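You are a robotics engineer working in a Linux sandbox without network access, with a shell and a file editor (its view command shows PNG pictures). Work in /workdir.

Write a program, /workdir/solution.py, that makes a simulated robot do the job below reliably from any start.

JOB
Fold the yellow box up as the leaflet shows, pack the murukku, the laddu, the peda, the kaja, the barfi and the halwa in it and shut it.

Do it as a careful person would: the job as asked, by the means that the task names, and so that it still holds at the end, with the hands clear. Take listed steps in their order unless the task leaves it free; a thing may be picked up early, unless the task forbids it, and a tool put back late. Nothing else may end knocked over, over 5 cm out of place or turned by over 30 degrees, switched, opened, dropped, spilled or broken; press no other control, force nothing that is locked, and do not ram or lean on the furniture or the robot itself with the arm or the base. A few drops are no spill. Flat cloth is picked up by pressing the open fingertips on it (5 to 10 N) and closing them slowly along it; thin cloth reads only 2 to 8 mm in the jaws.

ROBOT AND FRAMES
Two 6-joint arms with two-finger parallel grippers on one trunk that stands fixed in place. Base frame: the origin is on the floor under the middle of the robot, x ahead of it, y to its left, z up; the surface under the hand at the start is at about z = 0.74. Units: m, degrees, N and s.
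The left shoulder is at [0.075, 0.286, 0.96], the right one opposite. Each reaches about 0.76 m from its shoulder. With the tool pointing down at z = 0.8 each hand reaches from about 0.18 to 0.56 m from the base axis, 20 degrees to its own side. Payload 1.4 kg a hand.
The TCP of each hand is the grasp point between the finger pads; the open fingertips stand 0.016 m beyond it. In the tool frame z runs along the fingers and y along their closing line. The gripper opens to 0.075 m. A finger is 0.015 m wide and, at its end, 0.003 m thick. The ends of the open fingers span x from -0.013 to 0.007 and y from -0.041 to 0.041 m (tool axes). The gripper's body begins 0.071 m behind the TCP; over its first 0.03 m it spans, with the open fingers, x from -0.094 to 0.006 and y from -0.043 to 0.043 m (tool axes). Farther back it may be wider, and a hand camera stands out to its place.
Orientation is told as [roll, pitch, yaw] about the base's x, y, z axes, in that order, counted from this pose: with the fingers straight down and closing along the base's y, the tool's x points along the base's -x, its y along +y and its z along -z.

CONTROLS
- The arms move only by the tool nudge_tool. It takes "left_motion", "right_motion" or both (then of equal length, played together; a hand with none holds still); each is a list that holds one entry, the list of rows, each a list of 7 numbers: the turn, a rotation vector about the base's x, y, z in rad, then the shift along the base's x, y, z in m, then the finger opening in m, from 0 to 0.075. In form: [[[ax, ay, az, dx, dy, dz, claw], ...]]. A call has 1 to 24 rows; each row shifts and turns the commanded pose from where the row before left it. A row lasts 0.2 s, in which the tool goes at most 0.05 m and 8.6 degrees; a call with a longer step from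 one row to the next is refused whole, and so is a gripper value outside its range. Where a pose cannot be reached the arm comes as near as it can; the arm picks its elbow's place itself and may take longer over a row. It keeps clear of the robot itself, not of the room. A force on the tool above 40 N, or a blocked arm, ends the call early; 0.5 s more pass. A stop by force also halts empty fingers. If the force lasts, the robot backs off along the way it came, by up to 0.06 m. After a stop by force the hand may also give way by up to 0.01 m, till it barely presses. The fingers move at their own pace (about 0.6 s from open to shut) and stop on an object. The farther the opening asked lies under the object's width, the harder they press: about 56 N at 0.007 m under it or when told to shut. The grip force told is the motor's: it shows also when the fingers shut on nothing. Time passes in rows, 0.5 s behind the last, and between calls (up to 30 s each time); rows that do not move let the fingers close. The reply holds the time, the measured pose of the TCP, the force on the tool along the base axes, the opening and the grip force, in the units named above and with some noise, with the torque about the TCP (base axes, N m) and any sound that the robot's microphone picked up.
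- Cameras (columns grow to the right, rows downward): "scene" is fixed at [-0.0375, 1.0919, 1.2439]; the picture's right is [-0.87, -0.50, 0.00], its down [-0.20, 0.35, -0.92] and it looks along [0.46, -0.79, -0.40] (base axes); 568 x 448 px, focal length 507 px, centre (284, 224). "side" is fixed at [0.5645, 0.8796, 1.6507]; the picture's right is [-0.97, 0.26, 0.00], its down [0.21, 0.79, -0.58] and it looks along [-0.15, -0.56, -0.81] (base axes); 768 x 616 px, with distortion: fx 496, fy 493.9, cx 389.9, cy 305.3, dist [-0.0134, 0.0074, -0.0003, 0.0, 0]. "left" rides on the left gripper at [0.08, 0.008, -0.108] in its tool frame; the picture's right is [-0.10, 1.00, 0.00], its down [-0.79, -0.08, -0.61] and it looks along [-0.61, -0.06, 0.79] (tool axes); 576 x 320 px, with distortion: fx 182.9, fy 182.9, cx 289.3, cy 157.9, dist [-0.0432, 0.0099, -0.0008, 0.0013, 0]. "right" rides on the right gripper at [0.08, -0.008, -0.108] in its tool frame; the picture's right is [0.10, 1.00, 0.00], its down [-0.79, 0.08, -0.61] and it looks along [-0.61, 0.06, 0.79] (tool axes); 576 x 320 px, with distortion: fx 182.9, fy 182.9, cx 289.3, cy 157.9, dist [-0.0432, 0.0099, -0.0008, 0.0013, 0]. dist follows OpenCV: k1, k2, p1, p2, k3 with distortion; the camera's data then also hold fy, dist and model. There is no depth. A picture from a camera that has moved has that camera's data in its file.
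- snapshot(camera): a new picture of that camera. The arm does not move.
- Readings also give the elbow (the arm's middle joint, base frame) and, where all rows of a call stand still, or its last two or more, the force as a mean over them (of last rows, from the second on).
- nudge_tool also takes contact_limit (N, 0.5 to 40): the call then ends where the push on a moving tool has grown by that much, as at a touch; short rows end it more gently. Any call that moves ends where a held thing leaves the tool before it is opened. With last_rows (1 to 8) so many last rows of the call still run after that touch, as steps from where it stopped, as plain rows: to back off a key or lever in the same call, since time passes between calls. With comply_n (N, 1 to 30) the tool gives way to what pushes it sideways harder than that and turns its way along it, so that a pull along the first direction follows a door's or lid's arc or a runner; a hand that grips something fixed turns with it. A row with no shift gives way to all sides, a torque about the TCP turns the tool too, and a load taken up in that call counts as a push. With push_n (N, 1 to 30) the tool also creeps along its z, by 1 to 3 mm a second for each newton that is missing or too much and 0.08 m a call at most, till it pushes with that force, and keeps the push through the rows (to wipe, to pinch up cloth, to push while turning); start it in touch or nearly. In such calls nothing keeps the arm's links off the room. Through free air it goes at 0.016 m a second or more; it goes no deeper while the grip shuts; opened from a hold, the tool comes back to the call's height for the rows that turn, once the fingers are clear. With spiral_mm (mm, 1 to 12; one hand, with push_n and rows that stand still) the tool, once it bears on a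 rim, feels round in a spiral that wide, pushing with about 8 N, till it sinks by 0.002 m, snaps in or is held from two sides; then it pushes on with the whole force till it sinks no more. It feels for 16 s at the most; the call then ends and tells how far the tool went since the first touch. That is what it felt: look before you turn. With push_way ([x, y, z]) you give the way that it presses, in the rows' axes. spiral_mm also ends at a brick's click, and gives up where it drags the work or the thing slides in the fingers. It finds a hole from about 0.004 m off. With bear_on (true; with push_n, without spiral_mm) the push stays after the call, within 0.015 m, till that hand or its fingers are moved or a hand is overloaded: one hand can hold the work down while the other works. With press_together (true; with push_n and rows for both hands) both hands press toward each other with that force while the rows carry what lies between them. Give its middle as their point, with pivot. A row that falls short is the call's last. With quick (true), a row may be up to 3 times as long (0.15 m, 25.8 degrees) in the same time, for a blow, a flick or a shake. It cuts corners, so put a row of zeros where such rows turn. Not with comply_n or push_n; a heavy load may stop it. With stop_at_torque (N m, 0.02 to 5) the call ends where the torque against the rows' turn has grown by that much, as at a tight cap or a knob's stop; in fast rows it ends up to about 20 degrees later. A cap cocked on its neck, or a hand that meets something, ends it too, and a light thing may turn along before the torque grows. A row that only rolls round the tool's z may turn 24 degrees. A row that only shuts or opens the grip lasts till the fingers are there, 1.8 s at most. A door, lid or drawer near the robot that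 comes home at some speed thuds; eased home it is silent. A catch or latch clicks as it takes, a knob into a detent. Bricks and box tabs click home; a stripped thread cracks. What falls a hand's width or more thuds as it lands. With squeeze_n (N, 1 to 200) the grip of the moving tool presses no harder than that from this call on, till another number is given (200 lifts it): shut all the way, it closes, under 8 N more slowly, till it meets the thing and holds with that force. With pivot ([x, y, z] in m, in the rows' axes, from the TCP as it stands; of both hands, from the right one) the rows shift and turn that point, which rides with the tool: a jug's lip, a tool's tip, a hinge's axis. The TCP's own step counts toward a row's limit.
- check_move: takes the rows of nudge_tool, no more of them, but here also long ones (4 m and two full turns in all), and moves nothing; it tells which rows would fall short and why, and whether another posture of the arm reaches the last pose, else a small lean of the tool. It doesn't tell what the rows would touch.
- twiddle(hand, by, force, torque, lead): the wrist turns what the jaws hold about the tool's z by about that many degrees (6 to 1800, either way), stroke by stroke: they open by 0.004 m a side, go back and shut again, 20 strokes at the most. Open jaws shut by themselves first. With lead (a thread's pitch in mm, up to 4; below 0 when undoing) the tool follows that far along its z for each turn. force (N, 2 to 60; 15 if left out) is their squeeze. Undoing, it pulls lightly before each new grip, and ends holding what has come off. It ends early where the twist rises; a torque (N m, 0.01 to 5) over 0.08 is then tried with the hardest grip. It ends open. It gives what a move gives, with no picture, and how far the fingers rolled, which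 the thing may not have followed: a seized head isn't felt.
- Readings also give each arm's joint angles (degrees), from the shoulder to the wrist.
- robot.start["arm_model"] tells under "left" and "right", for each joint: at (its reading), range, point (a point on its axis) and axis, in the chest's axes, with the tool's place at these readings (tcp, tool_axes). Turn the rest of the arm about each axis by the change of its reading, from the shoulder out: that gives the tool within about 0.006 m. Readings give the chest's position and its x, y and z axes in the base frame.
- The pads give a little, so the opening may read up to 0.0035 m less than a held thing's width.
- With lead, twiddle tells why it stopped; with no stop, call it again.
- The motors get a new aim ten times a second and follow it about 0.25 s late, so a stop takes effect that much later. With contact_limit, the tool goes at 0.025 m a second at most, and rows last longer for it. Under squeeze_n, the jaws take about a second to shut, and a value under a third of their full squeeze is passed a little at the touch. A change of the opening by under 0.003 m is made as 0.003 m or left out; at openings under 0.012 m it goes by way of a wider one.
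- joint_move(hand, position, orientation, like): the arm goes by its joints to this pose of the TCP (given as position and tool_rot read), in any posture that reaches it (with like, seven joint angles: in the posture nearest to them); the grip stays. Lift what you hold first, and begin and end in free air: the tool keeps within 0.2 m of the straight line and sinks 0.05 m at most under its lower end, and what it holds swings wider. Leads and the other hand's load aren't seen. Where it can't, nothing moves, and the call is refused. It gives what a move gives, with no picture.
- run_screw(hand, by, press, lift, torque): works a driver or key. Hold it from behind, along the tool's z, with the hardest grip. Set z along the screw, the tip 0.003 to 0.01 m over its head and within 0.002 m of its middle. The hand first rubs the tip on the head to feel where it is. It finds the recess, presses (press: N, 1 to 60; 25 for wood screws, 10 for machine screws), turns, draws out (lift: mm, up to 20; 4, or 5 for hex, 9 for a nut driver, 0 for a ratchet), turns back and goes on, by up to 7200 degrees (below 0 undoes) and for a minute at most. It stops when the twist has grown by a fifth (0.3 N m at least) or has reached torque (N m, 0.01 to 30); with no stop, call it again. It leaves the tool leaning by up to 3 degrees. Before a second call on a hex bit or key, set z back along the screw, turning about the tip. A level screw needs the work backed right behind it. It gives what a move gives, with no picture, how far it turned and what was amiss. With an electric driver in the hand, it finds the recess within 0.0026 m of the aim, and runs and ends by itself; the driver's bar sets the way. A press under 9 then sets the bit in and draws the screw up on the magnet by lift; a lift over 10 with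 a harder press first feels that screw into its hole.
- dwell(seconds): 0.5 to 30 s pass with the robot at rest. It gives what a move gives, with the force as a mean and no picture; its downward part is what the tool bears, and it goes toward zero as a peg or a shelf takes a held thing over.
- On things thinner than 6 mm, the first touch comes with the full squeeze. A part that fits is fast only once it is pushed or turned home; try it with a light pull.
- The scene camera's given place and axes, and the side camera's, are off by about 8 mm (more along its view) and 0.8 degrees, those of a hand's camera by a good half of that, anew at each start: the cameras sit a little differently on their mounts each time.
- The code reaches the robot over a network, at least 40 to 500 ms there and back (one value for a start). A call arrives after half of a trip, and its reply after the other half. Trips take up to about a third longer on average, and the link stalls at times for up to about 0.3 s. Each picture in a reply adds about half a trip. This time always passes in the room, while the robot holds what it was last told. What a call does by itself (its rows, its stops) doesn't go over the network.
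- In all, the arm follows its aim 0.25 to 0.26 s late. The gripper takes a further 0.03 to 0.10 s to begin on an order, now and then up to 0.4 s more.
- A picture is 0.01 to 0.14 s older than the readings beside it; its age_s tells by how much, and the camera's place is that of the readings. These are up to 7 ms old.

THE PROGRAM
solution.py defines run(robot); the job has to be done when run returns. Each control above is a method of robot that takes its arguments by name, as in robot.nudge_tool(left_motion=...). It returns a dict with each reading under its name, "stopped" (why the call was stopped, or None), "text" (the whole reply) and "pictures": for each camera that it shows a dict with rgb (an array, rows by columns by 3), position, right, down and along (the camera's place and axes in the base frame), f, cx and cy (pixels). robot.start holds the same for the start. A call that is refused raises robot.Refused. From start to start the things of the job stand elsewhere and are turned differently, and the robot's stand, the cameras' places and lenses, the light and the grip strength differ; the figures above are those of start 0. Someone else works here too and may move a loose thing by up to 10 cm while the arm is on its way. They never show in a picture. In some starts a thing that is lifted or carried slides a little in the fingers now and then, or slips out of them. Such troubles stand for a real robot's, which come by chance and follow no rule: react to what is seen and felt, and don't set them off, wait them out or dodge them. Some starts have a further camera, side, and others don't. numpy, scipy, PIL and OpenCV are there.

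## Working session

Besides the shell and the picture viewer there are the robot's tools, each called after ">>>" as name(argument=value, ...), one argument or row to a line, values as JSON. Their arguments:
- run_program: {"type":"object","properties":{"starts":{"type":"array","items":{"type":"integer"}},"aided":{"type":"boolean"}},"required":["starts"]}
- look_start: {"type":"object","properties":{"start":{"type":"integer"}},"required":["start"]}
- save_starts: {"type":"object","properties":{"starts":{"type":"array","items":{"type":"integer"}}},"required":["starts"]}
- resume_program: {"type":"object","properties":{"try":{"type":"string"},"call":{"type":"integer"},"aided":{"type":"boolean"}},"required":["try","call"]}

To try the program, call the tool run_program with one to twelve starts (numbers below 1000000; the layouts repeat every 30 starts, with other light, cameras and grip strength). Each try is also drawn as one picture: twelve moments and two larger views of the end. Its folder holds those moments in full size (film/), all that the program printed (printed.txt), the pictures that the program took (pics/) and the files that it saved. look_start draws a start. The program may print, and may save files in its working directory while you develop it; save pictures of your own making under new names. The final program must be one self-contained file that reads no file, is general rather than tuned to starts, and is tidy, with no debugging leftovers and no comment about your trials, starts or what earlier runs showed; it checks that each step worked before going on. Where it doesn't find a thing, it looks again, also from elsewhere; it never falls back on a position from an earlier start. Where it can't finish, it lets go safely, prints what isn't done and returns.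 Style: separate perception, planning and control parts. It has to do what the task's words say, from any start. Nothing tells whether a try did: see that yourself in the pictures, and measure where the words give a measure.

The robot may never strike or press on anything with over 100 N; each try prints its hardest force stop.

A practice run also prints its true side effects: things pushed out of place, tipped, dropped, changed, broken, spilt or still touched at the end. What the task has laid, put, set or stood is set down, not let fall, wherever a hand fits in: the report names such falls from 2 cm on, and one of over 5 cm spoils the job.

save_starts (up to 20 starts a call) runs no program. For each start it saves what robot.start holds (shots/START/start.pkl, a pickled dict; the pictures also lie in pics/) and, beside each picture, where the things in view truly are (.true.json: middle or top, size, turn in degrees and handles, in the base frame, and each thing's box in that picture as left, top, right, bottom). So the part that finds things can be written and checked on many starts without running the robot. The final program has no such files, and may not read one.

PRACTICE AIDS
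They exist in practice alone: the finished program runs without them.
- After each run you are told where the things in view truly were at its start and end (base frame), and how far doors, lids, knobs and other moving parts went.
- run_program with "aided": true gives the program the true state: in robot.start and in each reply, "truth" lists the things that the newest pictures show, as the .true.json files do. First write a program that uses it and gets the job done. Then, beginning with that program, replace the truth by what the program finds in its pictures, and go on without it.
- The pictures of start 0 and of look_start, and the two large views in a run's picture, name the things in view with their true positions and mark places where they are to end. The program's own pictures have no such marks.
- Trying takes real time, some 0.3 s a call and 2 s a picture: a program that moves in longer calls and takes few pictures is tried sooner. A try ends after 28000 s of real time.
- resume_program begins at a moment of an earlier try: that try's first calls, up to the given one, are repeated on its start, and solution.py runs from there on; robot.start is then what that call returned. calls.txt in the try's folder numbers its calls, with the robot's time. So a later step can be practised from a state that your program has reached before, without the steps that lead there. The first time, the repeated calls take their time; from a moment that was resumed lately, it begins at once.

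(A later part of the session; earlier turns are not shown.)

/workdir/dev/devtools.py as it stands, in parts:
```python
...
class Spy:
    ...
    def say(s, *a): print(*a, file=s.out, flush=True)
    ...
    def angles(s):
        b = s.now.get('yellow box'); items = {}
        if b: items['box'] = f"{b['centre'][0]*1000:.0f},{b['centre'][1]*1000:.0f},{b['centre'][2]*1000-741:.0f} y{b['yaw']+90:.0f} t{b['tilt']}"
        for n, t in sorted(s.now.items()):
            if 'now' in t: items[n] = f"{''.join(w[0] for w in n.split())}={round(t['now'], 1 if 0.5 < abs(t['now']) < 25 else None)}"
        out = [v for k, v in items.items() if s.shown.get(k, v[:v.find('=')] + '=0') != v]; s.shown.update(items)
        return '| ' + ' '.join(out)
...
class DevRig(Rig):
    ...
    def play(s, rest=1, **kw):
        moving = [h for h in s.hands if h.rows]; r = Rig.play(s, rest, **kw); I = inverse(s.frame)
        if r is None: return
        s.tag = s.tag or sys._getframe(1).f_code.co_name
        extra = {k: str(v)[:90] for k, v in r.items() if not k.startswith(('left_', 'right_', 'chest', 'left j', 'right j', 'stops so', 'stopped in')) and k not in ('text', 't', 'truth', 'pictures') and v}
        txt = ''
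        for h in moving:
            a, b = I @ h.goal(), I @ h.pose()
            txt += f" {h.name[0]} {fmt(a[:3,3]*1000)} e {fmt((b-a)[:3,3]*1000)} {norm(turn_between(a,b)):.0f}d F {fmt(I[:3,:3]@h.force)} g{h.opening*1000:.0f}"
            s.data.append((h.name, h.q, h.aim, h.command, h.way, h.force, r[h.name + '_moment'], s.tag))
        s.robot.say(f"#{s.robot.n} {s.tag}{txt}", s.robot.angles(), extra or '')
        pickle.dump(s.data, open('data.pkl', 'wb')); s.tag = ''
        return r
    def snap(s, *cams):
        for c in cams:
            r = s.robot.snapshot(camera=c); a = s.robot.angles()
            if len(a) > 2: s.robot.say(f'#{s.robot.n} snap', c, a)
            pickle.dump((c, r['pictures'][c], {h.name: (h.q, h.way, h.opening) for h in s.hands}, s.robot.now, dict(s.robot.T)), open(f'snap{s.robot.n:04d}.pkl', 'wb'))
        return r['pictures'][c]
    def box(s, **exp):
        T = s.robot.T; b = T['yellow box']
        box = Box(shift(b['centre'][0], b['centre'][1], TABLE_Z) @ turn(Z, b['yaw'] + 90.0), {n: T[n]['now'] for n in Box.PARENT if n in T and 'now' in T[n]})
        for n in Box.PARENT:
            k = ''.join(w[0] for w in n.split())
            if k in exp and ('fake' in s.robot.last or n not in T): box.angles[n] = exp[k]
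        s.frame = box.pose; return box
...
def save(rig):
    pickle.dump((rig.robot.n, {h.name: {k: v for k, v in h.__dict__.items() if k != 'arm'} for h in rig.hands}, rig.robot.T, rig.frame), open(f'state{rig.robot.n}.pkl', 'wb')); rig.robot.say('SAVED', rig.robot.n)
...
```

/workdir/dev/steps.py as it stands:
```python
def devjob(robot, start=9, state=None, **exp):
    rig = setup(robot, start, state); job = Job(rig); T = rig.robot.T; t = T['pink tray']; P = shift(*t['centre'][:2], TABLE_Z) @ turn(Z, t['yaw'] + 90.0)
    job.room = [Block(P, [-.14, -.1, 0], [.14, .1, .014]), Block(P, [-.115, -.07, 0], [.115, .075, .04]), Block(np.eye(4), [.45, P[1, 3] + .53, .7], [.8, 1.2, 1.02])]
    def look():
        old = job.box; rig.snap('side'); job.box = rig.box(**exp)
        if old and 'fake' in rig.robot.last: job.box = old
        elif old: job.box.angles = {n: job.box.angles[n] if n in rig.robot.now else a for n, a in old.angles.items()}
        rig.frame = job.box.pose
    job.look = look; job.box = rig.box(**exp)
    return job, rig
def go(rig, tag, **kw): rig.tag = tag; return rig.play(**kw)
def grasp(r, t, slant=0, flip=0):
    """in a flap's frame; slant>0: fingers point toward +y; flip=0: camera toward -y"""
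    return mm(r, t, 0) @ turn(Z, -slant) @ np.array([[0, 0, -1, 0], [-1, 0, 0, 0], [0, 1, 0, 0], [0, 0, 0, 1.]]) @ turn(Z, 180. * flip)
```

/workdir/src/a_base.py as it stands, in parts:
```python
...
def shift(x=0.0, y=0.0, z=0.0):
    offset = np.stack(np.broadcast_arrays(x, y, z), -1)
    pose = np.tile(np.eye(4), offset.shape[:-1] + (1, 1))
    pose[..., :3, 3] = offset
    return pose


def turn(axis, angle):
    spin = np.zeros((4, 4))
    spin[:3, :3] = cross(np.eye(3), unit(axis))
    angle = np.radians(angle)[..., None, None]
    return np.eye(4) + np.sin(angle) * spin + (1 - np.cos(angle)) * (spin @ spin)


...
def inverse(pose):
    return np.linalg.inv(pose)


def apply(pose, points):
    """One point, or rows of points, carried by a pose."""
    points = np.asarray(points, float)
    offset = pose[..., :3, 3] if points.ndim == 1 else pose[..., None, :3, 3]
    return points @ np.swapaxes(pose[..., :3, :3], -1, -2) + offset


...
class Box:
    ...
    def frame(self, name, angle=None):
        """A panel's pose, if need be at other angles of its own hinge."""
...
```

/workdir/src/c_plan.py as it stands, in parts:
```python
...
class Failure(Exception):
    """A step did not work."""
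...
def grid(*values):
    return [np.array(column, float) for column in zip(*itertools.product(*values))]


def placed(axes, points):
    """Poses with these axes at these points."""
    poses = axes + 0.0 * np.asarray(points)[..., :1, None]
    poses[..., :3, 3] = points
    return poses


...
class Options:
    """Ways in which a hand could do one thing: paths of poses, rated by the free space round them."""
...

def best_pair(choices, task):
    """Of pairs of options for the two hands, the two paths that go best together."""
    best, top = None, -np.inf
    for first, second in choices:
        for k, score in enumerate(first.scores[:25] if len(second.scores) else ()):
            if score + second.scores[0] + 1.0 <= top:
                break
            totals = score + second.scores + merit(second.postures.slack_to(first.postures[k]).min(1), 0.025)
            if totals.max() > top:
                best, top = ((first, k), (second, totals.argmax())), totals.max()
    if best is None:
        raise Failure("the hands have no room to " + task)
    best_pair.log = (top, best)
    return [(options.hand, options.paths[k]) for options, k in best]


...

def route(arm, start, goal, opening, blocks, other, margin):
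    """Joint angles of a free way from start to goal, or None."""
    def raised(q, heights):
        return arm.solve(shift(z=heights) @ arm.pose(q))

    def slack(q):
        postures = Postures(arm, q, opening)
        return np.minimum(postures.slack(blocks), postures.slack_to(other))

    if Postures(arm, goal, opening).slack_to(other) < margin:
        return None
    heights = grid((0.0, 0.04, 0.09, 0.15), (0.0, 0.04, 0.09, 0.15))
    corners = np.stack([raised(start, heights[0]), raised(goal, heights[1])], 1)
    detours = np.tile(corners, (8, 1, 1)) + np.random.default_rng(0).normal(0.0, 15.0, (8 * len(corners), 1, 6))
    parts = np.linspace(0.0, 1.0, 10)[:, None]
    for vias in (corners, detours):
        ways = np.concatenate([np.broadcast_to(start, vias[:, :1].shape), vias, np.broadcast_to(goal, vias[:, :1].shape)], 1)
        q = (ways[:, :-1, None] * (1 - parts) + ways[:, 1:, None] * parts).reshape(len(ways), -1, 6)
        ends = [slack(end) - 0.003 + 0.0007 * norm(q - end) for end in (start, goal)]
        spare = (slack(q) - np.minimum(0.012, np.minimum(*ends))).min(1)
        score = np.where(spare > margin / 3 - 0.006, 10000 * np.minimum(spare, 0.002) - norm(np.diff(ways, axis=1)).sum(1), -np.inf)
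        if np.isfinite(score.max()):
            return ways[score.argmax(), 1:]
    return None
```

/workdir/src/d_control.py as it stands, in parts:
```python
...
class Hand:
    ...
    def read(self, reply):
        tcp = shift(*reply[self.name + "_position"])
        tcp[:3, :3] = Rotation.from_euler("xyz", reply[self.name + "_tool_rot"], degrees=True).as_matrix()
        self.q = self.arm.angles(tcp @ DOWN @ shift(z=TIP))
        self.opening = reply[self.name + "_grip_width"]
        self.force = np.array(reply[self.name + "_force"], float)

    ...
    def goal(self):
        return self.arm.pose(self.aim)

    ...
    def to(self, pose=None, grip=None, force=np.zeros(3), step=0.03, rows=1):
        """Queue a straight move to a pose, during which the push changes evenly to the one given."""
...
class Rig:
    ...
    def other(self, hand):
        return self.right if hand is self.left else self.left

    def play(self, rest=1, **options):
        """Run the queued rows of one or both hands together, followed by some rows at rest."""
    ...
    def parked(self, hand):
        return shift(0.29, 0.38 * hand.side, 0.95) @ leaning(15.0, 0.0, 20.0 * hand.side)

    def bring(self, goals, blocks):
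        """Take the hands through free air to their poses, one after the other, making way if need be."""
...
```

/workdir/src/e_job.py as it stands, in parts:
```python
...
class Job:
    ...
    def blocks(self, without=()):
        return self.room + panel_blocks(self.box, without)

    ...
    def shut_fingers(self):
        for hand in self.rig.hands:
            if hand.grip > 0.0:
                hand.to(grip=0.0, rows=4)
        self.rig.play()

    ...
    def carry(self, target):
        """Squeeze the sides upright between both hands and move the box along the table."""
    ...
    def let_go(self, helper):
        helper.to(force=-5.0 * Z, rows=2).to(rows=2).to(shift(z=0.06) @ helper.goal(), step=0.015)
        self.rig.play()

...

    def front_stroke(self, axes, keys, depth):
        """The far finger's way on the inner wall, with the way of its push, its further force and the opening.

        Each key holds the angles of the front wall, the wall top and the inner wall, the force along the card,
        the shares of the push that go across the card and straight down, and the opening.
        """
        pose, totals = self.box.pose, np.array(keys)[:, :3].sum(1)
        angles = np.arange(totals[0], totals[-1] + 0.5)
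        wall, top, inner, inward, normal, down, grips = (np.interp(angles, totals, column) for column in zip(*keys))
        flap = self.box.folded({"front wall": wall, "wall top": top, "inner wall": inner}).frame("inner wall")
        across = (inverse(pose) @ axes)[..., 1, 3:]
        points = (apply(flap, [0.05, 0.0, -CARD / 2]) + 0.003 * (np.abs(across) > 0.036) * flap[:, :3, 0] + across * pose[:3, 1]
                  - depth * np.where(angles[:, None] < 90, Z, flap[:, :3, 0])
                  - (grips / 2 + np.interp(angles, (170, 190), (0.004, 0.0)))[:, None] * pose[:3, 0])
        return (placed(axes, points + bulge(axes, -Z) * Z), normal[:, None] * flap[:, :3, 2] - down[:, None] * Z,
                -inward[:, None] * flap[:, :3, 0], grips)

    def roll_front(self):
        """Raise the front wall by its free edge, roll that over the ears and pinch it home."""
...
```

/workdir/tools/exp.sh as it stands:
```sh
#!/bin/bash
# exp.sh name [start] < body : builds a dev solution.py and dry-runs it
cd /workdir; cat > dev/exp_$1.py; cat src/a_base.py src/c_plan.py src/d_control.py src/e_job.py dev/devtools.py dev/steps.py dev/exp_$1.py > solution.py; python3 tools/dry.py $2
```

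```bash
cd /workdir && cat dev/exp_11.py; for r in 025 026; do sed 's/np\.[a-z0-9]*//g' runs/${r}_start9/log.txt | grep -v bring | sed -E 's/ r -[0-9]+,-[0-9]+,-?[0-9] e [^|]*\|/ |/' | cut -c1-120 | head -42; done
```

```text
@guarded
def run(robot):
    job, rig = devjob(robot, state='021_start9/state153.pkl'); L, R = rig.hands; job.look(); B = job.box.pose
    hold = B @ mm(-20, -30, 5) @ leaning(0, 27, -30)
    def P(u, z, left=0, yaw=0): return rig.frame @ mm(u, 24, z) @ leaning(2, left, -90 + yaw)
    rig.bring({R: shift(z=0.06) @ hold, L: P(-210, 60)}, job.blocks())
    R.to(shift(z=0.012) @ hold, rows=3).to(hold, rows=3).to(force=-12 * Z, rows=4); rig.play()
    for f in (15, 18): R.to(force=-f * Z, rows=3); go(rig, f'f{f}')
    save(rig)
    U = B[:3, 0]
    def step(tag):
        go(rig, tag); f = rig.frame; b = rig.box(); rig.frame = f
        e = apply(inverse(f) @ b.frame('inner wall'), [0.05, 0, -0.0015]); t = apply(inverse(f), L.tip())
        rig.robot.say('     edge', fmt(e[[0, 2]] * 1000, 1), 'tip-edge', fmt((t - e)[[0, 2]] * 1000, 1))
    def begin(F, left=0, yaw=0):
        rig.box(); L.to(P(-212, 15, left, yaw)).to(P(-212, 0, left, yaw), rows=3).to(force=-6 * Z, rows=2); step('down')
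        L.to(P(-198, 0, left, yaw), force=F / 2 * U - 6 * Z, rows=2).to(force=(F + 2) * U - 6 * Z, rows=3); R.to(force=-18 * Z - F / 2 * U, rows=5); step('push')
    def F(f, z): return f * U + (min(2.5, z / 12) - f * z / 105) * Z
    def u(z): return -198 + z * z / 190
    begin(9)
    for z in (6, 12, 12, 12, 20, 28, 28, 36, 42, 48, 54):
        L.to(P(u(z), z), force=F(9, z), rows=3); step('a')
        if norm(L.tip() - L.goal()[:3, 3]) > 0.025: break
    L.to(P(-214, z), rows=5); step('back')
    begin(9, 6, 10)
    L.to(P(u(12), 12, 6, 10), force=F(9, 12), rows=3); step('b')
    L.to(P(u(12), 12, -16, 10), force=F(9, 12), rows=3); step('roll')
    L.to(P(u(12), 12, -16, -10), force=F(9, 12), rows=3); step('yaw')
    L.to(P(u(12), 12, 16, -10), force=F(9, 12), rows=3); step('roll')
    L.to(P(u(12), 12, 16, 10), force=F(9, 12), rows=3); step('yaw')
    L.to(P(u(12), 12, 0, 10), force=F(9, 12), rows=3); step('roll')
    L.to(P(-214, 12), rows=5); step('back')
    for f in (18, 20, 22, 24, 26, 28): R.to(force=-f * Z, rows=3); go(rig, f'f{f}')
#154 snap side | 440,129,1 y1 t0 iw=1.2 lbe=70 ls=69 rbe=76 rfe=81
PLAN roll the front wall left 2.83 [((14), (0.95)), ((1051), (0.89))] gap [64. 73. 79. 73. 59. 40. 31. 31. 38.] hold [[0
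#158 hold_and_reach r 20,-45,3 e 4,1,2 1d F 1,-0,14 g0 | 441,129,0 y1 t0 
#159 roll_front l -201,54,0 e 2,-2,-1 0d F -8,2,0 g0 r 20,-45,3 e 5,1,2 1d F 4,-0,14 g0 | 442,129,0 y1 t0 wt=0.6 
#160 7/32 t2.3 l -201,54,14 e 7,-0,3 1d F -6,0,-1 g0 | 443,129,0 y0 t0 fw=6.1 iw=3.7 wt=4.2 
#161 16/32 t1.8 l -197,54,31 e 9,0,2 2d F -6,-0,-0 g0 | fw=11.1 iw=7.4 wt=8.2 
#162 25/32 t1.3 l -192,54,47 e 10,1,1 2d F -4,0,-1 g0 | fw=17.3 iw=9.6 wt=10.7 
#163 32/32 t0.5 l -185,54,59 e 10,1,-2 2d F -4,0,-2 g0 | fw=22.8 
#164 roll_front l -217,54,59 e 1,1,-0 0d F 2,-0,-2 g0 r 20,-45,3 e 5,2,1 2d F -2,-1,12 g0 | fw=4.2 iw=0 wt=-0.8 
#165 roll_front l -201,54,0 e 7,-5,2 1d F -8,1,-0 g0 r 20,-45,3 e 7,1,2 2d F 3,-1,14 g0 | 445,129,0 y-1 t0 fw=4.1 
#166 9/75 t2.3 l -198,54,18 e 9,-5,2 2d F -7,-0,-1 g0 | fw=10.8 iw=1.4 wt=1.8 
#167 20/75 t1.8 l -192,54,38 e 9,-4,2 2d F -4,-1,-1 g0 | fw=17.5 iw=5.5 wt=6.2 
#168 32/75 t1.0 l -180,54,58 e 8,-5,-1 2d F -4,-1,-2 g0 | fw=25 iw=8.0 wt=9.1 
#169 43/75 t0.5 l -166,54,74 e 4,-5,-4 1d F -2,-0,-2 g0 | fw=34 
#170 52/75 t0.5 l -152,54,84 e 0,-5,-4 1d F -2,1,-0 g0 | fw=41 iw=7.9 wt=9.0 
#171 60/75 t0.8 l -139,54,92 e -3,-4,-2 1d F -4,1,-1 g0 | fw=48 iw=7.7 wt=8.5 
#172 67/75 t1.3 l -127,54,97 e 7,-8,-0 2d F -2,1,-1 g0 | fw=18.4 iw=0 wt=0 
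#173 75/75 t0.5 l -112,54,101 e 2,-6,-1 1d F -1,-0,0 g0 |  
#174 roll_front l -217,54,101 e 2,-1,-0 1d F 1,-2,0 g0 r 20,-45,3 e 5,2,1 2d F -1,-0,12 g0 | 445,130,0 y-1 t0 
#154 snap side | 440,129,1 y1 t0 iw=1.2 lbe=70 ls=69 rbe=76 rfe=81
PLAN roll the front wall left 2.72 [((14), (0.95)), ((1051), (0.89))] gap [64. 71. 79. 77. 61. 40. 32. 20. 25.] hold [[0
#158 hold_and_reach r 20,-45,3 e 3,1,2 1d F 0,-0,14 g0 | 441,129,0 y1 t0 
#159 roll_front l -201,54,0 e 2,-4,-1 0d F -7,2,0 g0 r 20,-45,3 e 4,0,1 1d F 3,-2,18 g0 | 442,129,0 y1 t0 wt=0.6 
#160 11/40 t2.3 l -200,54,16 e 7,-2,1 1d F -6,0,-2 g0 | 443,130,0 y0 t0 fw=6.4 iw=4.0 wt=4.6 
#161 24/40 t1.9 l -196,54,35 e 8,-1,0 2d F -6,-1,-2 g0 | fw=11.7 iw=7.9 wt=8.8 
#162 37/40 t1.5 l -188,54,53 e 9,-0,-1 2d F -4,1,-1 g0 | fw=19.4 iw=9.6 wt=10.8 
#163 roll_front l -217,54,56 e 1,-0,-2 0d F 2,-1,-1 g0 r 20,-45,3 e 4,3,1 2d F -3,-1,12 g0 | fw=2.8 iw=0 wt=-0.9 
#165 roll_front l -202,54,0 e 4,-3,2 1d F -8,1,-0 g0 r 18,-46,3 e 6,1,2 2d F 3,-2,14 g0 | 445,130,0 y-1 t0 fw=2.7 
#166 11/48 t2.3 l -200,54,16 e 7,-2,2 2d F -5,-0,-1 g0 | 446,130,0 y-1 t0 fw=8.6 iw=1.7 wt=2.1 
#167 24/48 t1.9 l -195,54,34 e 6,-1,0 2d F -5,-0,-1 g0 | fw=13.7 iw=5.3 wt=6.0 
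#168 37/48 t1.5 l -186,54,52 e 30,-18,5 7d F -0,0,-1 g0 | fw=3.3 iw=0 wt=0 
#169 roll_front l -218,54,37 e 2,-2,-1 1d F 2,-1,-0 g0 r 18,-46,3 e 5,2,1 2d F -2,-0,11 g0 |  
#171 roll_front l -203,54,0 e 5,-2,1 1d F -8,1,0 g0 r 16,-45,3 e 7,1,2 2d F 4,-1,14 g0 | 448,130,0 y-2 t0 
#172 11/50 t2.3 l -201,54,16 e 7,-2,0 2d F -6,-1,-1 g0 | fw=9.1 iw=2.0 wt=2.4 
#173 23/50 t2.1 l -196,54,33 e 7,-1,0 2d F -6,0,-1 g0 | fw=14.0 iw=5.7 wt=6.4 
#174 36/50 t1.7 l -187,54,51 e 6,-1,-2 1d F -4,0,-2 g0 | fw=20.2 iw=8.5 wt=9.5 
#175 46/50 t1.5 l -176,54,66 e 5,-2,-4 1d F -2,1,-2 g0 | fw=29 wt=9.6 
#176 50/50 t1.5 l -171,54,72 e 4,-2,-4 1d F -2,1,-2 g0 | fw=32 
#177 roll_front l -219,53,72 e 2,-1,-1 1d F 2,-0,-1 g0 r 16,-45,3 e 6,2,1 2d F -2,-0,10 g0 | fw=9.6 iw=0 wt=0 
#179 roll_front l -203,54,1 e 4,-1,-0 1d F -8,1,0 g0 r 14,-45,3 e 8,1,2 2d F 3,-1,13 g0 | 450,130,0 y-3 t0 fw=9.8 
#180 11/90 t2.3 l -199,54,16 e 6,-1,1 2d F -6,-1,-0 g0 | fw=17.0 iw=1.3 wt=1.7 
#181 24/90 t1.9 l -192,54,34 e 6,-1,-1 2d F -3,1,-1 g0 | fw=23.2 iw=3.9 wt=4.5 
#182 37/90 t1.5 l -181,54,50 e 4,-1,-3 1d F -3,0,-1 g0 | fw=30 iw=6.3 wt=7.2 
#183 46/90 t1.5 l -169,54,63 e 3,-1,-4 1d F -3,1,-2 g0 | fw=36 iw=7.1 wt=8.1 
#184 55/90 t1.5 l -156,54,74 e 1,-2,-4 0d F -3,2,-1 g0 | fw=45 iw=7.2 wt=8.2 
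#185 64/90 t1.5 l -141,54,83 e -1,-2,-4 1d F -3,1,1 g0 | fw=53 lfe=72 
#186 71/90 t2.0 l -128,54,88 e -1,-2,-2 1d F -3,1,0 g0 | fw=60 lfe=76 rfe=82 
#187 79/90 t2.3 l -113,54,92 e -1,-2,-1 0d F -4,1,1 g0 | fw=69 lfe=80 rfe=84 rs=79 
#188 89/90 t2.3 l -97,54,94 e 2,-3,-0 1d F -3,2,1 g0 | fw=79 iw=7.1 lfe=85 rfe=87 rs=78 wt=8.1 
#189 roll_front l -124,52,94 e 5,-3,-3 1d F 1,-1,1 g58 r 14,-45,3 e 7,1,1 2d F -2,-1,12 g0 | fw=84 iw=5.4 lfe=87 rfe=88 
SAVED 189
#190 10/140 t2.5 l -111,52,93 e -4,-4,-2 1d F -4,0,1 g58 | fw=87 iw=5.2 lfe=88 rfe=89 wt=5.7 
#191 18/140 t2.9 l -102,52,91 e -6,-4,-2 1d F -4,-0,1 g58 | fw=91 iw=5.4 lfe=92 rfe=91 wt=6.0 
#192 25/140 t3.5 l -95,52,88 e -6,-3,-1 1d F -5,2,2 g57 | fw=94 iw=8.3 lfe=99 rfe=108 wt=10.2 
#193 36/140 t4.0 l -88,52,83 e -4,-4,1 1d F -4,1,4 g57 | fw=96 iw=11.1 lfe=107 rfe=129 rs=77 wt=13.6 
#194 47/140 t4.0 l -83,52,77 e 0,-4,0 1d F -5,2,5 g58 | fw=98 iw=12.7 lfe=112 rfe=134 rs=76 wt=26 
#195 66/140 t4.0 l -80,52,65 e 5,-4,1 1d F 0,1,8 g58 | iw=12.8 lfe=122 rfe=132 rs=75 wt=46 
#196 82/140 t4.0 l -79,52,54 e 7,-4,8 2d F -0,1,13 g58 | iw=13.2 lfe=128 ls=74 rs=74 wt=53 
#197 90/140 t4.0 l -79,52,48 e 7,-4,13 2d F -1,-0,17 g58 | iw=13.3 lfe=130 ls=75 rfe=131 wt=55 
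#198 91/140 t4.0 l -79,52,48 e 7,-5,13 2d F -1,0,16 g58 | lfe=131 rfe=132 rs=75 wt=56 
#199 92/140 t4.0 l -79,52,47 e 7,-4,13 2d F -1,1,18 g58 | lfe=132 ls=76 rfe=133 wt=57 
```

```bash
cd /workdir
python3 - <<'E'
p='src/c_plan.py'; s=open(p).read()
s=s.replace("def route(arm,","""def pinch_poses(spots, ways):
    \"\"\"In a panel's frame, poses of jaws round it: their tips at one of the spots and pointing one of the ways.\"\"\"
    spot, way, flip = grid(range(len(spots)), ways, (0, 180))
    r, t = np.array(spots)[spot.astype(int)].T
    return shift(r, t) @ turn(Z, way) @ turn(Y, 90.0) @ turn(Z, 90.0 + flip)


def route(arm,""")
s=s.replace("def best_pair(","""def best_one(choices, task):
    \"\"\"The hand and the path that rate best among these options.\"\"\"
    best = max(choices, key=lambda options: options.scores.max(initial=-np.inf))
    if not len(best.scores):
        raise Failure("no hand has room to " + task)
    best_one.log = (best.scores[0], best.numbers[0])  # DEV
    return best.hand, best.paths[0]


def best_pair(""")
open(p,'w').write(s)
p='src/e_job.py'; s=open(p).read()
s=s.replace("""    def front_stroke(self""","""    def tip_over(self, name, pinches, angle):
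        \"\"\"Take the box by one of these pinches and tip it over a wall's hinge, so that the table creases that wall.\"\"\"
        rig, options = self.rig, []
        hinge = self.box.frame(name, 0.0)
        moves = hinge @ turn(Y, np.linspace(0.0, angle, 11)) @ inverse(hinge)
        for hand in rig.hands:
            free = Options(hand, pinches[:, None] @ shift(z=np.array([0.0, -0.06])), np.zeros(len(pinches)), self.blocks(), 0.034)
            options.append(Options(hand, moves @ free.paths[:, :1], 0.5 * (3.0 + free.paths[:, 0, 2, 2]) - free.scores, self.room, force=-6.0 * Z))
        hand, path = best_one(options, "tip the box")
        rig.robot.say('PLAN tip', hand.name, best_one.log, (inverse(self.box.pose) @ path[0])[:3].T.round(2).tolist())  # DEV
        hand.to(grip=0.034, rows=2)
        rig.play()
        rig.bring({rig.other(hand): rig.parked(rig.other(hand)), hand: path[0] @ shift(z=-0.06)}, self.blocks())
        hand.to(path[0], step=0.012).to(rows=1).to(grip=0.0, rows=5)
        rig.play(squeeze_n=25.0)
        hand.to(force=-6.0 * Z, rows=2)
        for pose in path[1:]:
            hand.to(pose, force=-6.0 * Z, rows=2)
        rig.play()
        rig.snap('side')  # DEV
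        for pose in path[-2::-1]:
            hand.to(pose, force=-4.0 * Z)
        hand.to(rows=3).to(grip=0.034, rows=3).to(path[0] @ shift(z=-0.06), step=0.015)
        rig.play()

    def front_stroke(self""")
open(p,'w').write(s)
E
tools/exp.sh 17 <<'E'
@guarded
def run(robot):
    job, rig = devjob(robot, state='031_start9/state179.pkl'); L, R = rig.hands
    pinches = np.concatenate([job.box.frame(n + ' front ear') @ pinch_poses([(r, -s * 0.017) for r in (0.03, 0.044)], s * 90 + np.arange(-45, 46, 15)) for n, s in (('left', 1), ('right', -1))])
    job.tip_over('front wall', pinches, 50.0); job.look(); job.shut_fingers(); save(rig)
    if 'fake' in rig.robot.last: job.box.angles['front wall'] = 25
    job.carry(shift(0.44, 0.13, 0.74)); job.look(); save(rig)
    job.roll_front(); job.look(); save(rig)
E
grep PLAN /tmp/dry/log.txt | cut -c1-250
```

```text
calls 33
PLAN tip left (np.float64(0.4816279752153104), np.int64(15)) [[0.02, 0.88, 0.47], [1.0, -0.02, 0.0], [0.01, 0.47, -0.88], [-0.08, 0.05, 0.02]]
PLAN roll the front wall left 2.48 [(np.int64(14), np.float64(0.88)), (np.int64(469), np.float64(0.88))] gap [97. 76. 67. 47. 34. 22. 18. 13. 15.] hold [[0.0, 0.45, -0.89], [-0.02, -0.04, 0.01]]
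```

>>> resume_program(
  try="031_start9",
  call=179,
  aided=true,
)

```text
start 9: the program ran to its end; ended at 445 s after 40 calls; force stops 0; side effects: none; picture: runs/032_start9/film.png
truly, at the start (base frame, m): yellow box middle [0.363, 0.128, 0.741], turned -82.0 degrees; murukku middle [0.351, -0.092, 0.753], turned -106.0 degrees; yellow box inside top [0.364, 0.128, 0.743], turned -82.0 degrees; laddu middle [0.349, -0.181, 0.761], turned -99.0 degrees; peda middle [0.437, -0.093, 0.753], turned -92.0 degrees; kaja middle [0.435, -0.183, 0.753], turned -85.0 degrees; barfi middle [0.523, -0.095, 0.753], turned -78.0 degrees; halwa middle [0.521, -0.185, 0.754], turned -71.0 degrees; yellow box right front ear middle [0.267, -0.008, 0.741], turned to -0.0 degrees (shut 90.0, open 0.0); yellow box front wall middle [0.251, 0.113, 0.741], turned to -0.0 degrees (shut 90.0, open 0.0); yellow box wall top middle [0.223, 0.109, 0.741], turned to -0.0 degrees (shut 90.0, open 0.0); yellow box inner wall middle [0.195, 0.105, 0.741], turned to -0.0 degrees (shut 90.0, open 0.0); yellow box right side middle [0.379, 0.006, 0.741], turned to 0.0 degrees (shut 90.0, open 0.0); pink tray middle [0.436, -0.138, 0.747], turned -91.0 degrees; dishcloth middle [0.356, -0.447, 0.759], its own corners [[0.314, -0.424, 0.741], [0.311, -0.503, 0.747], [0.453, -0.494, 0.742], [0.5, -0.372, 0.741]], 27% lying open; yellow box left front ear middle [0.235, 0.234, 0.741], turned to -0.0 degrees (shut 90.0, open 0.0)
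truly, at the end (base frame, m): yellow box middle [0.442, 0.128, 0.742], turned -94.0 degrees; murukku middle [0.351, -0.092, 0.753], turned -106.0 degrees; yellow box inside top [0.444, 0.128, 0.743], turned -94.0 degrees; laddu middle [0.349, -0.181, 0.761], turned -99.0 degrees; peda middle [0.437, -0.093, 0.753], turned -92.0 degrees; kaja middle [0.435, -0.183, 0.753], turned -85.0 degrees; barfi middle [0.523, -0.095, 0.753], turned -78.0 degrees; halwa middle [0.521, -0.185, 0.754], turned -71.0 degrees; yellow box right side middle [0.436, 0.031, 0.767], turned to 87.3 degrees (shut 90.0, open 0.0); yellow box inner wall middle [0.345, 0.134, 0.804], turned to 31.4 degrees (shut 90.0, open 0.0); yellow box left front ear middle [0.363, 0.202, 0.768], turned to 88.7 degrees (shut 90.0, open 0.0); yellow box right back ear middle [0.523, 0.053, 0.768], turned to 85.1 degrees (shut 90.0, open 0.0); yellow box wall top middle [0.325, 0.136, 0.785], turned to 56.3 degrees (shut 90.0, open 0.0); yellow box front wall middle [0.34, 0.135, 0.761], turned to 51.0 degrees (shut 90.0, open 0.0); yellow box right front ear middle [0.353, 0.065, 0.768], turned to 85.5 degrees (shut 90.0, open 0.0); yellow box left side middle [0.449, 0.225, 0.767], turned to 87.8 degrees (shut 90.0, open 0.0)
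truly, parts that move: yellow box right front ear turns from 90 (shut) to 0 (open) degrees: -0 at the start, -11.1 to 160 on the way, 85.5 at the end; yellow box front wall turns from 90 (shut) to 0 (open) degrees: -0 at the start, -0 to 90.7 on the way, 51 at the end; yellow box wall top turns from 90 (shut) to 0 (open) degrees: -0 at the start, -0.4 to 97 on the way, 56.3 at the end; yellow box inner wall turns from 90 (shut) to 0 (open) degrees: -0 at the start, -0.2 to 63.3 on the way, 31.4 at the end; yellow box right side turns from 90 (shut) to 0 (open) degrees: 0 at the start, 0 to 92 on the way, 87.3 at the end; yellow box left front ear turns from 90 (shut) to 0 (open) degrees: -0 at the start, -12 to 159.6 on the way, 88.7 at the end; yellow box left side turns from 90 (shut) to 0 (open) degrees: 77.8 at the start, 77.8 to 92 on the way, 87.8 at the end; yellow box left back ear turns from 90 (shut) to 0 (open) degrees: 70 at the start, 70 to 70 on the way, 70 at the end
```

```bash
cd /workdir && cat > tools/lg.sh <<'E'
#!/bin/bash
# newest log without bring lines; a second hand that only holds is dropped with -h
cd /workdir; d=${D:-$(ls -d runs/* | tail -1)}; echo $d; sed 's/np\.[a-z0-9]*//g' $d/log.txt | grep -v -E "^#[0-9]+ (bring|let_go|shut_fingers) .*\| *$" | cut -c1-${1:-170}
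E
chmod +x tools/lg.sh; tools/lg.sh
```

```text
runs/032_start9
PLAN tip left ((0.4816279752153104), (15)) [[0.02, 0.88, 0.47], [1.0, -0.02, 0.0], [0.01, 0.47, -0.88], [-0.08, 0.05, 0.02]]
#180 tip_over l 1,136,86 e 2,-0,5 1d F 1,-1,-1 g34 | 447,129,1 y-1 t0 lbe=70 lfe=89 ls=88 rbe=85 rfe=86 rs=87 
#183 tip_over l -84,53,20 e -1,2,4 2d F -2,-0,5 g2 | 448,129,1 y-1 t0 lfe=88 rfe=87 rs=92 
#184 tip_over l -99,53,15 e -4,4,1 2d F -2,-1,8 g2 | 420,131,66 y0 t49 fw=49 lfe=87 ls=87 rfe=84 rs=87 
#186 tip_over l -85,25,73 e 1,3,0 0d F -1,0,-1 g34 | 456,132,1 y2 t0 fw=21.4 lfe=86 rfe=77 
SAVED 188
#191 carry l -12,104,36 e 2,2,0 0d F 3,4,-2 g0 r -20,-107,36 e -4,-3,-1 2d F 3,-2,1 g0 | 440,127,1 y-3 t0 fw=14.0 lfe=85 ls=91 rs=89 
#192 carry l -11,134,86 e 5,2,5 1d F -1,0,-1 g0 r -21,-137,86 e 2,4,4 1d F -1,1,-1 g0 | lfe=86 ls=88 rs=87 
SAVED 193
PLAN roll the front wall left 2.75 [((14), (0.85)), ((475), (0.9))] gap [120. 103.  93.  72.  47.  39.  38.  35.  38.] hold [[0.0, 0.45, -0.89], [0.02, -0.05, 0.01]]
#194 bring r 20,-45,66 e 5,-1,2 1d F -4,-4,1 g0 | fw=15.6 
#196 hold_and_reach r 20,-45,3 e 3,-1,3 1d F 2,1,15 g0 | 440,127,0 y-3 t0 
#197 roll_front l -194,54,25 e -0,2,-1 1d F -8,0,2 g0 r 20,-45,3 e 4,-1,2 1d F 2,-3,15 g0 | 442,128,0 y-3 t0 fw=15.8 
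SAVED 197
#198 10/216 t2.0 l -188,54,39 e 1,3,1 1d F -4,-1,0 g0 | fw=24.3 
#199 21/216 t1.8 l -178,54,53 e -2,2,0 1d F -4,-0,0 g0 | fw=30 iw=1.7 rfe=78 rs=86 wt=2.1 
#200 30/216 t2.0 l -169,54,63 e -3,2,1 1d F -4,0,1 g0 | fw=35 iw=3.4 rs=84 wt=3.9 
#201 38/216 t2.2 l -159,54,72 e -7,3,-0 2d F -6,0,3 g0 | fw=39 iw=4.9 rfe=79 wt=5.6 
#202 43/216 t2.9 l -151,54,78 e -8,3,0 2d F -6,1,2 g0 | fw=42 iw=6.1 rfe=80 rs=83 wt=6.9 
#203 48/216 t3.7 l -143,54,82 e -7,2,3 2d F -6,-0,3 g0 | fw=47 iw=8.2 wt=9.1 
#204 54/216 t4.2 l -133,54,87 e -3,2,5 1d F -6,1,4 g0 | fw=53 iw=10.6 rfe=82 rs=82 wt=11.5 
#205 62/216 t4.2 l -118,54,92 e 1,1,5 1d F -5,1,3 g0 | fw=63 iw=10.3 rfe=84 wt=11.2 
#206 72/216 t3.9 l -100,54,95 e 6,0,4 2d F -3,1,2 g0 | fw=77 iw=8.9 lfe=88 rfe=87 wt=9.7 
#207 90/216 t3.1 l -78,54,94 e 5,-1,0 1d F -4,1,1 g0 | fw=90 iw=7.5 lfe=90 rfe=91 wt=9.0 
#208 124/216 t2.6 l -71,54,80 e 6,-1,-1 1d F -3,2,3 g31 | 442,128,0 y-4 t0 fw=91 iw=13.9 lfe=94 rfe=95 wt=40 
#209 146/216 t2.6 l -73,54,65 e 9,-1,-1 2d F 1,2,5 g50 | 443,128,0 y-4 t0 lfe=96 ls=86 rfe=98 rs=84 wt=61 
#210 164/216 t2.8 l -73,54,52 e 8,-2,-2 2d F 1,1,4 g58 | iw=13.7 ls=88 rs=88 wt=79 
#211 193/216 t2.2 l -70,54,33 e 6,-2,3 1d F -0,0,6 g44 | fw=90 iw=18.6 lfe=94 ls=90 rfe=94 rs=90 wt=95 
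#212 216/216 t2.7 l -75,54,22 e 6,-1,2 1d F 0,0,8 g33 | fw=89 iw=42 lfe=91 rfe=91 wt=97 
#213 216/216 t3.3 l -75,54,22 e 6,-1,0 1d F 0,-0,6 g33 | iw=44 lfe=90 
#214 216/216 t3.7 l -75,54,22 e 6,-1,-2 1d F 0,1,6 g33 | 442,128,0 y-4 t0 iw=46 
#215 snap right | rfe=90
SAVED 215
#216 pinch_home l -83,54,20 e 8,-1,-2 2d F 3,-1,-0 g21 | iw=63 wt=96 
#217 pinch_home l -83,54,90 e 2,4,1 1d F -0,-1,-1 g40 | fw=51 iw=31 lfe=89 rfe=86 rs=87 wt=56 
#218 let_go r 20,-45,63 e 1,1,1 0d F -0,0,-2 g0 | 442,128,1 y-4 t0 ls=88 
SAVED 219
```

```bash
cd /workdir
sed -i 's/ g{h.opening\*1000:.0f}"/ g{h.opening*1000:.0f}" + (f"\/{r[h.name+chr(95)+'"'grasp_force'"']:.0f}N" if h.opening > 0.001 and r.get(h.name+"_grasp_force",0) > 2 else "")/' dev/devtools.py; grep -n "opening\*1000" dev/devtools.py | cut -c1-60
tools/exp.sh 18 <<'E'
@guarded
def run(robot):
    job, rig = devjob(robot, state='032_start9/state215.pkl'); L, R = rig.hands
    B = job.box.pose
    L.to(placed(L.goal(), apply(B, [-0.083, 0.054, 0.02])), 0.0, -2.0 * Z, rows=5); go(rig, 's16', rest=3, squeeze_n=16.0)
    for f in (16, 22, 28, 34, 42, 50):
        L.to(grip=0.0, rows=4); go(rig, f's{f}', squeeze_n=float(f))
        if L.opening < 0.012: break
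    rig.snap('right'); save(rig)
    L.to(rows=2).to(grip=0.04, rows=3).to(shift(z=0.07) @ L.goal(), step=0.015); rig.play()
    job.let_go(R); job.look(); rig.snap('right'); save(rig)
E
```

```text
34:            txt += f" {h.name[0]} {fmt(a[:3,3]*1000)} e {
calls 4
```

>>> resume_program(
  try="032_start9",
  call=215,
  aided=true,
)

```text
start 9: the program ran to its end; ended at 457 s after 12 calls; force stops 0; side effects: none; picture: runs/033_start9/film.png
truly, at the start (base frame, m): yellow box middle [0.363, 0.128, 0.741], turned -82.0 degrees; murukku middle [0.351, -0.092, 0.753], turned -106.0 degrees; yellow box inside top [0.364, 0.128, 0.743], turned -82.0 degrees; laddu middle [0.349, -0.181, 0.761], turned -99.0 degrees; peda middle [0.437, -0.093, 0.753], turned -92.0 degrees; kaja middle [0.435, -0.183, 0.753], turned -85.0 degrees; barfi middle [0.523, -0.095, 0.753], turned -78.0 degrees; halwa middle [0.521, -0.185, 0.754], turned -71.0 degrees; yellow box right front ear middle [0.267, -0.008, 0.741], turned to -0.0 degrees (shut 90.0, open 0.0); yellow box front wall middle [0.251, 0.113, 0.741], turned to -0.0 degrees (shut 90.0, open 0.0); yellow box wall top middle [0.223, 0.109, 0.741], turned to -0.0 degrees (shut 90.0, open 0.0); yellow box inner wall middle [0.195, 0.105, 0.741], turned to -0.0 degrees (shut 90.0, open 0.0); yellow box right side middle [0.379, 0.006, 0.741], turned to 0.0 degrees (shut 90.0, open 0.0); pink tray middle [0.436, -0.138, 0.747], turned -91.0 degrees; dishcloth middle [0.356, -0.447, 0.759], its own corners [[0.314, -0.424, 0.741], [0.311, -0.503, 0.747], [0.453, -0.494, 0.742], [0.5, -0.372, 0.741]], 27% lying open; yellow box left front ear middle [0.235, 0.234, 0.741], turned to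 -0.0 degrees (shut 90.0, open 0.0)
truly, at the end (base frame, m): yellow box middle [0.442, 0.129, 0.742], turned -94.0 degrees; murukku middle [0.351, -0.092, 0.753], turned -106.0 degrees; yellow box inside top [0.444, 0.128, 0.743], turned -94.0 degrees; laddu middle [0.349, -0.181, 0.761], turned -99.0 degrees; peda middle [0.437, -0.093, 0.753], turned -92.0 degrees; kaja middle [0.435, -0.183, 0.753], turned -85.0 degrees; barfi middle [0.523, -0.095, 0.753], turned -78.0 degrees; halwa middle [0.521, -0.185, 0.754], turned -71.0 degrees; yellow box right side middle [0.435, 0.031, 0.767], turned to 87.3 degrees (shut 90.0, open 0.0); yellow box inner wall middle [0.348, 0.135, 0.799], turned to 44.9 degrees (shut 90.0, open 0.0); yellow box left front ear middle [0.363, 0.202, 0.768], turned to 88.6 degrees (shut 90.0, open 0.0); yellow box right back ear middle [0.523, 0.054, 0.768], turned to 85.1 degrees (shut 90.0, open 0.0); yellow box wall top middle [0.325, 0.136, 0.785], turned to 56.4 degrees (shut 90.0, open 0.0); yellow box front wall middle [0.339, 0.135, 0.761], turned to 51.1 degrees (shut 90.0, open 0.0); yellow box right front ear middle [0.352, 0.066, 0.768], turned to 85.5 degrees (shut 90.0, open 0.0); yellow box left side middle [0.448, 0.226, 0.767], turned to 87.8 degrees (shut 90.0, open 0.0)
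truly, parts that move: yellow box right front ear turns from 90 (shut) to 0 (open) degrees: -0 at the start, -0 to 98.3 on the way, 85.5 at the end; yellow box front wall turns from 90 (shut) to 0 (open) degrees: -0 at the start, -0 to 90.7 on the way, 51.1 at the end; yellow box wall top turns from 90 (shut) to 0 (open) degrees: -0 at the start, -0.4 to 97 on the way, 56.4 at the end; yellow box inner wall turns from 90 (shut) to 0 (open) degrees: -0 at the start, -0.2 to 82.9 on the way, 44.9 at the end; yellow box right side turns from 90 (shut) to 0 (open) degrees: 0 at the start, 0 to 91.9 on the way, 87.3 at the end; yellow box left front ear turns from 90 (shut) to 0 (open) degrees: -0 at the start, -0 to 95.6 on the way, 88.6 at the end; yellow box left side turns from 90 (shut) to 0 (open) degrees: 87.8 at the start, 86.4 to 91.3 on the way, 87.8 at the end; yellow box right back ear turns from 90 (shut) to 0 (open) degrees: 85.1 at the start, 85.1 to 85.1 on the way, 85.1 at the end
```

```bash
cd /workdir && tools/lg.sh 200
```

```text
runs/033_start9
#216 s16 l -83,54,20 e 6,-3,-2 1d F 2,-1,-1 g21/13N | 442,128,0 y-4 t0 fw=89 iw=63 lfe=90 ls=90 rbe=85 rfe=90 rs=90 wt=96 
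#217 s16 l -83,54,20 e 5,-3,-2 1d F 1,-1,-6 g21/13N | iw=64 
#218 s22 l -83,54,20 e 5,-3,-2 1d F 1,-1,-5 g21/18N | 442,128,1 y-4 t0 
#219 s28 l -83,54,20 e 5,-3,-2 1d F -0,-1,-4 g20/28N | iw=66 wt=94 
#220 s34 l -83,54,20 e 5,-3,-2 1d F 0,-1,-4 g20/27N | iw=67 
#221 s42 l -83,54,20 e 5,-2,-2 1d F 1,-2,-3 g19/35N | iw=73 wt=90 
#222 s50 l -83,54,20 e 4,-1,-2 1d F -1,-1,-4 g17/45N | iw=82 wt=83 
#223 snap right | 442,129,1 y-4 t0 iw=83
SAVED 223
#224 run l -83,54,90 e 1,3,1 1d F -1,-0,-1 g40 | 442,129,0 y-4 t0 fw=51 iw=45 lfe=89 rfe=86 rs=87 wt=56 
#225 let_go r 19,-46,63 e 1,0,-1 0d F -0,0,-1 g0 | 442,129,1 y-4 t0 ls=88 
SAVED 227
```

```bash
cd /workdir && tools/exp.sh 18 <<'E'
@guarded
def run(robot):
    job, rig = devjob(robot, state='032_start9/state215.pkl'); L, R = rig.hands
    B = job.box.pose; G = L.goal()
    def P(u, z, a=0): return placed(B @ turn(-Y, a) @ inverse(B) @ G, apply(B, [u / 1000, 0.054, z / 1000]))
    L.to(P(-77, 11), 0.03, -4.0 * Z, rows=4); go(rig, 'low')
    L.to(P(-81, 11), 0.0, -2.0 * Z, rows=5); go(rig, 's16', rest=3, squeeze_n=16.0)
    L.to(grip=0.0, rows=4); go(rig, 's30', squeeze_n=30.0)
    for a in (5, 10, 15):
        L.to(P(-81, 11, a), rows=4); go(rig, f'a{a}')
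        if L.opening < 0.012: break
    for f in (40, 50, 60, 80):
        if L.opening < 0.012: break
        L.to(P(-82, 11, 8), rows=4); go(rig, f's{f}', squeeze_n=float(f))
    L.to(P(-83, 11, 0), rows=4); go(rig, 'a0')
    L.to(P(-83, 11, -5), rows=4); go(rig, 'a-5')
    rig.snap('right'); save(rig)
    L.to(P(-83, 11, 0), rows=2).to(grip=0.016, rows=3); go(rig, 'open16')
    L.to(grip=0.04, rows=3).to(shift(z=0.07) @ L.goal(), step=0.015); rig.play()
    job.let_go(R); job.look(); rig.snap('right'); save(rig)
E
```

```text
calls 9
```

>>> resume_program(
  try="032_start9",
  call=215,
  aided=true,
)

```text
start 9: the program ran to its end; ended at 468 s after 18 calls; force stops 0; side effects: none; picture: runs/034_start9/film.png
truly, at the start (base frame, m): yellow box middle [0.363, 0.128, 0.741], turned -82.0 degrees; murukku middle [0.351, -0.092, 0.753], turned -106.0 degrees; yellow box inside top [0.364, 0.128, 0.743], turned -82.0 degrees; laddu middle [0.349, -0.181, 0.761], turned -99.0 degrees; peda middle [0.437, -0.093, 0.753], turned -92.0 degrees; kaja middle [0.435, -0.183, 0.753], turned -85.0 degrees; barfi middle [0.523, -0.095, 0.753], turned -78.0 degrees; halwa middle [0.521, -0.185, 0.754], turned -71.0 degrees; yellow box right front ear middle [0.267, -0.008, 0.741], turned to -0.0 degrees (shut 90.0, open 0.0); yellow box front wall middle [0.251, 0.113, 0.741], turned to -0.0 degrees (shut 90.0, open 0.0); yellow box wall top middle [0.223, 0.109, 0.741], turned to -0.0 degrees (shut 90.0, open 0.0); yellow box inner wall middle [0.195, 0.105, 0.741], turned to -0.0 degrees (shut 90.0, open 0.0); yellow box right side middle [0.379, 0.006, 0.741], turned to 0.0 degrees (shut 90.0, open 0.0); pink tray middle [0.436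, -0.138, 0.747], turned -91.0 degrees; dishcloth middle [0.356, -0.447, 0.759], its own corners [[0.314, -0.424, 0.741], [0.311, -0.503, 0.747], [0.453, -0.494, 0.742], [0.5, -0.372, 0.741]], 27% lying open; yellow box left front ear middle [0.235, 0.234, 0.741], turned to -0.0 degrees (shut 90.0, open 0.0)
truly, at the end (base frame, m): yellow box middle [0.44, 0.13, 0.742], turned -93.0 degrees; murukku middle [0.351, -0.092, 0.753], turned -106.0 degrees; yellow box inside top [0.442, 0.13, 0.743], turned -93.0 degrees; laddu middle [0.349, -0.181, 0.761], turned -99.0 degrees; peda middle [0.437, -0.093, 0.753], turned -92.0 degrees; kaja middle [0.435, -0.183, 0.753], turned -85.0 degrees; barfi middle [0.523, -0.095, 0.753], turned -78.0 degrees; halwa middle [0.521, -0.185, 0.754], turned -71.0 degrees; yellow box right side middle [0.435, 0.033, 0.767], turned to 89.0 degrees (shut 90.0, open 0.0); yellow box wall top middle [0.357, 0.134, 0.793], turned to 79.5 degrees (shut 90.0, open 0.0); yellow box right back ear middle [0.522, 0.057, 0.767], turned to 85.1 degrees (shut 90.0, open 0.0); yellow box inner wall middle [0.361, 0.134, 0.769], turned to 99.5 degrees (shut 90.0, open 0.0); yellow box front wall middle [0.353, 0.134, 0.767], turned to 89.5 degrees (shut 90.0, open 0.0); yellow box left side middle [0.445, 0.226, 0.767], turned to 89.4 degrees (shut 90.0, open 0.0); yellow box back wall middle [0.552, 0.123, 0.741], turned to -0.0 degrees (shut 90.0, open 0.0); yellow box left back ear middle [0.537, 0.194, 0.767], turned to 70.0 degrees (shut 90.0, open 0.0)
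truly, parts that move: yellow box right front ear turns from 90 (shut) to 0 (open) degrees: -0 at the start, -0 to -0 on the way, -0 at the end; yellow box front wall turns from 90 (shut) to 0 (open) degrees: -0 at the start, -0 to 90.5 on the way, 89.5 at the end; yellow box wall top turns from 90 (shut) to 0 (open) degrees: -0 at the start, -0 to 97.4 on the way, 79.5 at the end; yellow box inner wall turns from 90 (shut) to 0 (open) degrees: -0 at the start, -0 to 106.3 on the way, 99.5 at the end; yellow box right side turns from 90 (shut) to 0 (open) degrees: 0 at the start, 0 to 90 on the way, 89 at the end; yellow box left front ear turns from 90 (shut) to 0 (open) degrees: -0 at the start, -0 to -0 on the way, -0 at the end; yellow box right back ear turns from 90 (shut) to 0 (open) degrees: 85.1 at the start, 85.1 to 85.1 on the way, 85.1 at the end; yellow box left side turns from 90 (shut) to 0 (open) degrees: 90.1 at the start, 89.3 to 90.1 on the way, 89.4 at the end
```

```bash
cd /workdir && tools/lg.sh 200
```

```text
runs/034_start9
#216 low l -77,54,11 e 5,-3,2 1d F -0,-2,7 g30 | 442,128,0 y-4 t0 fw=89 iw=54 lbe=70 ls=90 rbe=85 rs=90 wt=97 
#217 s16 l -81,54,11 e 5,-2,0 1d F 3,-1,1 g23/13N | iw=64 wt=96 
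#218 s30 l -81,54,11 e 5,-1,0 1d F -2,-0,-3 g22/27N | iw=69 wt=92 
#219 a5 l -81,54,11 e 1,-2,1 1d F 0,-1,-0 g15/28N | iw=97 wt=74 
#220 a10 l -81,54,11 e -2,-2,1 2d F 5,-3,2 g14/34N | 441,129,1 y-3 t0 iw=106 wt=68 
#221 a15 l -81,54,11 e -2,-2,2 2d F 4,-1,4 g17/31N | wt=63 
#222 s40 l -82,54,11 e -0,-2,2 1d F -2,-1,3 g14/32N | 440,129,0 y-3 t0 iw=102 rs=89 wt=72 
#223 s50 l -82,54,11 e -1,-2,2 1d F -3,1,4 g14/32N |  
#224 s60 l -82,54,11 e -1,-2,2 1d F -2,-0,5 g14/31N | wt=71 
#225 s80 l -82,54,11 e -1,-2,2 1d F -1,-1,4 g13/31N | iw=103 
#226 a0 l -83,54,11 e -2,-2,1 1d F -1,-0,2 g9/47N | fw=90 iw=104 ls=89 wt=76 
#227 a-5 l -83,54,11 e -3,-2,1 1d F -6,1,1 g9/48N | iw=100 wt=80 {'heard': 'click, click'}
SAVED 228
#229 open16 l -83,54,11 e 0,2,-0 0d F 2,-1,-1 g16 |  
#230 run l -83,54,81 e 1,1,1 0d F 0,0,-1 g40 | 440,130,0 y-3 t0 
#231 let_go r 19,-46,63 e 0,2,0 1d F -0,1,-1 g0 | 440,130,1 y-3 t0 
SAVED 233
```

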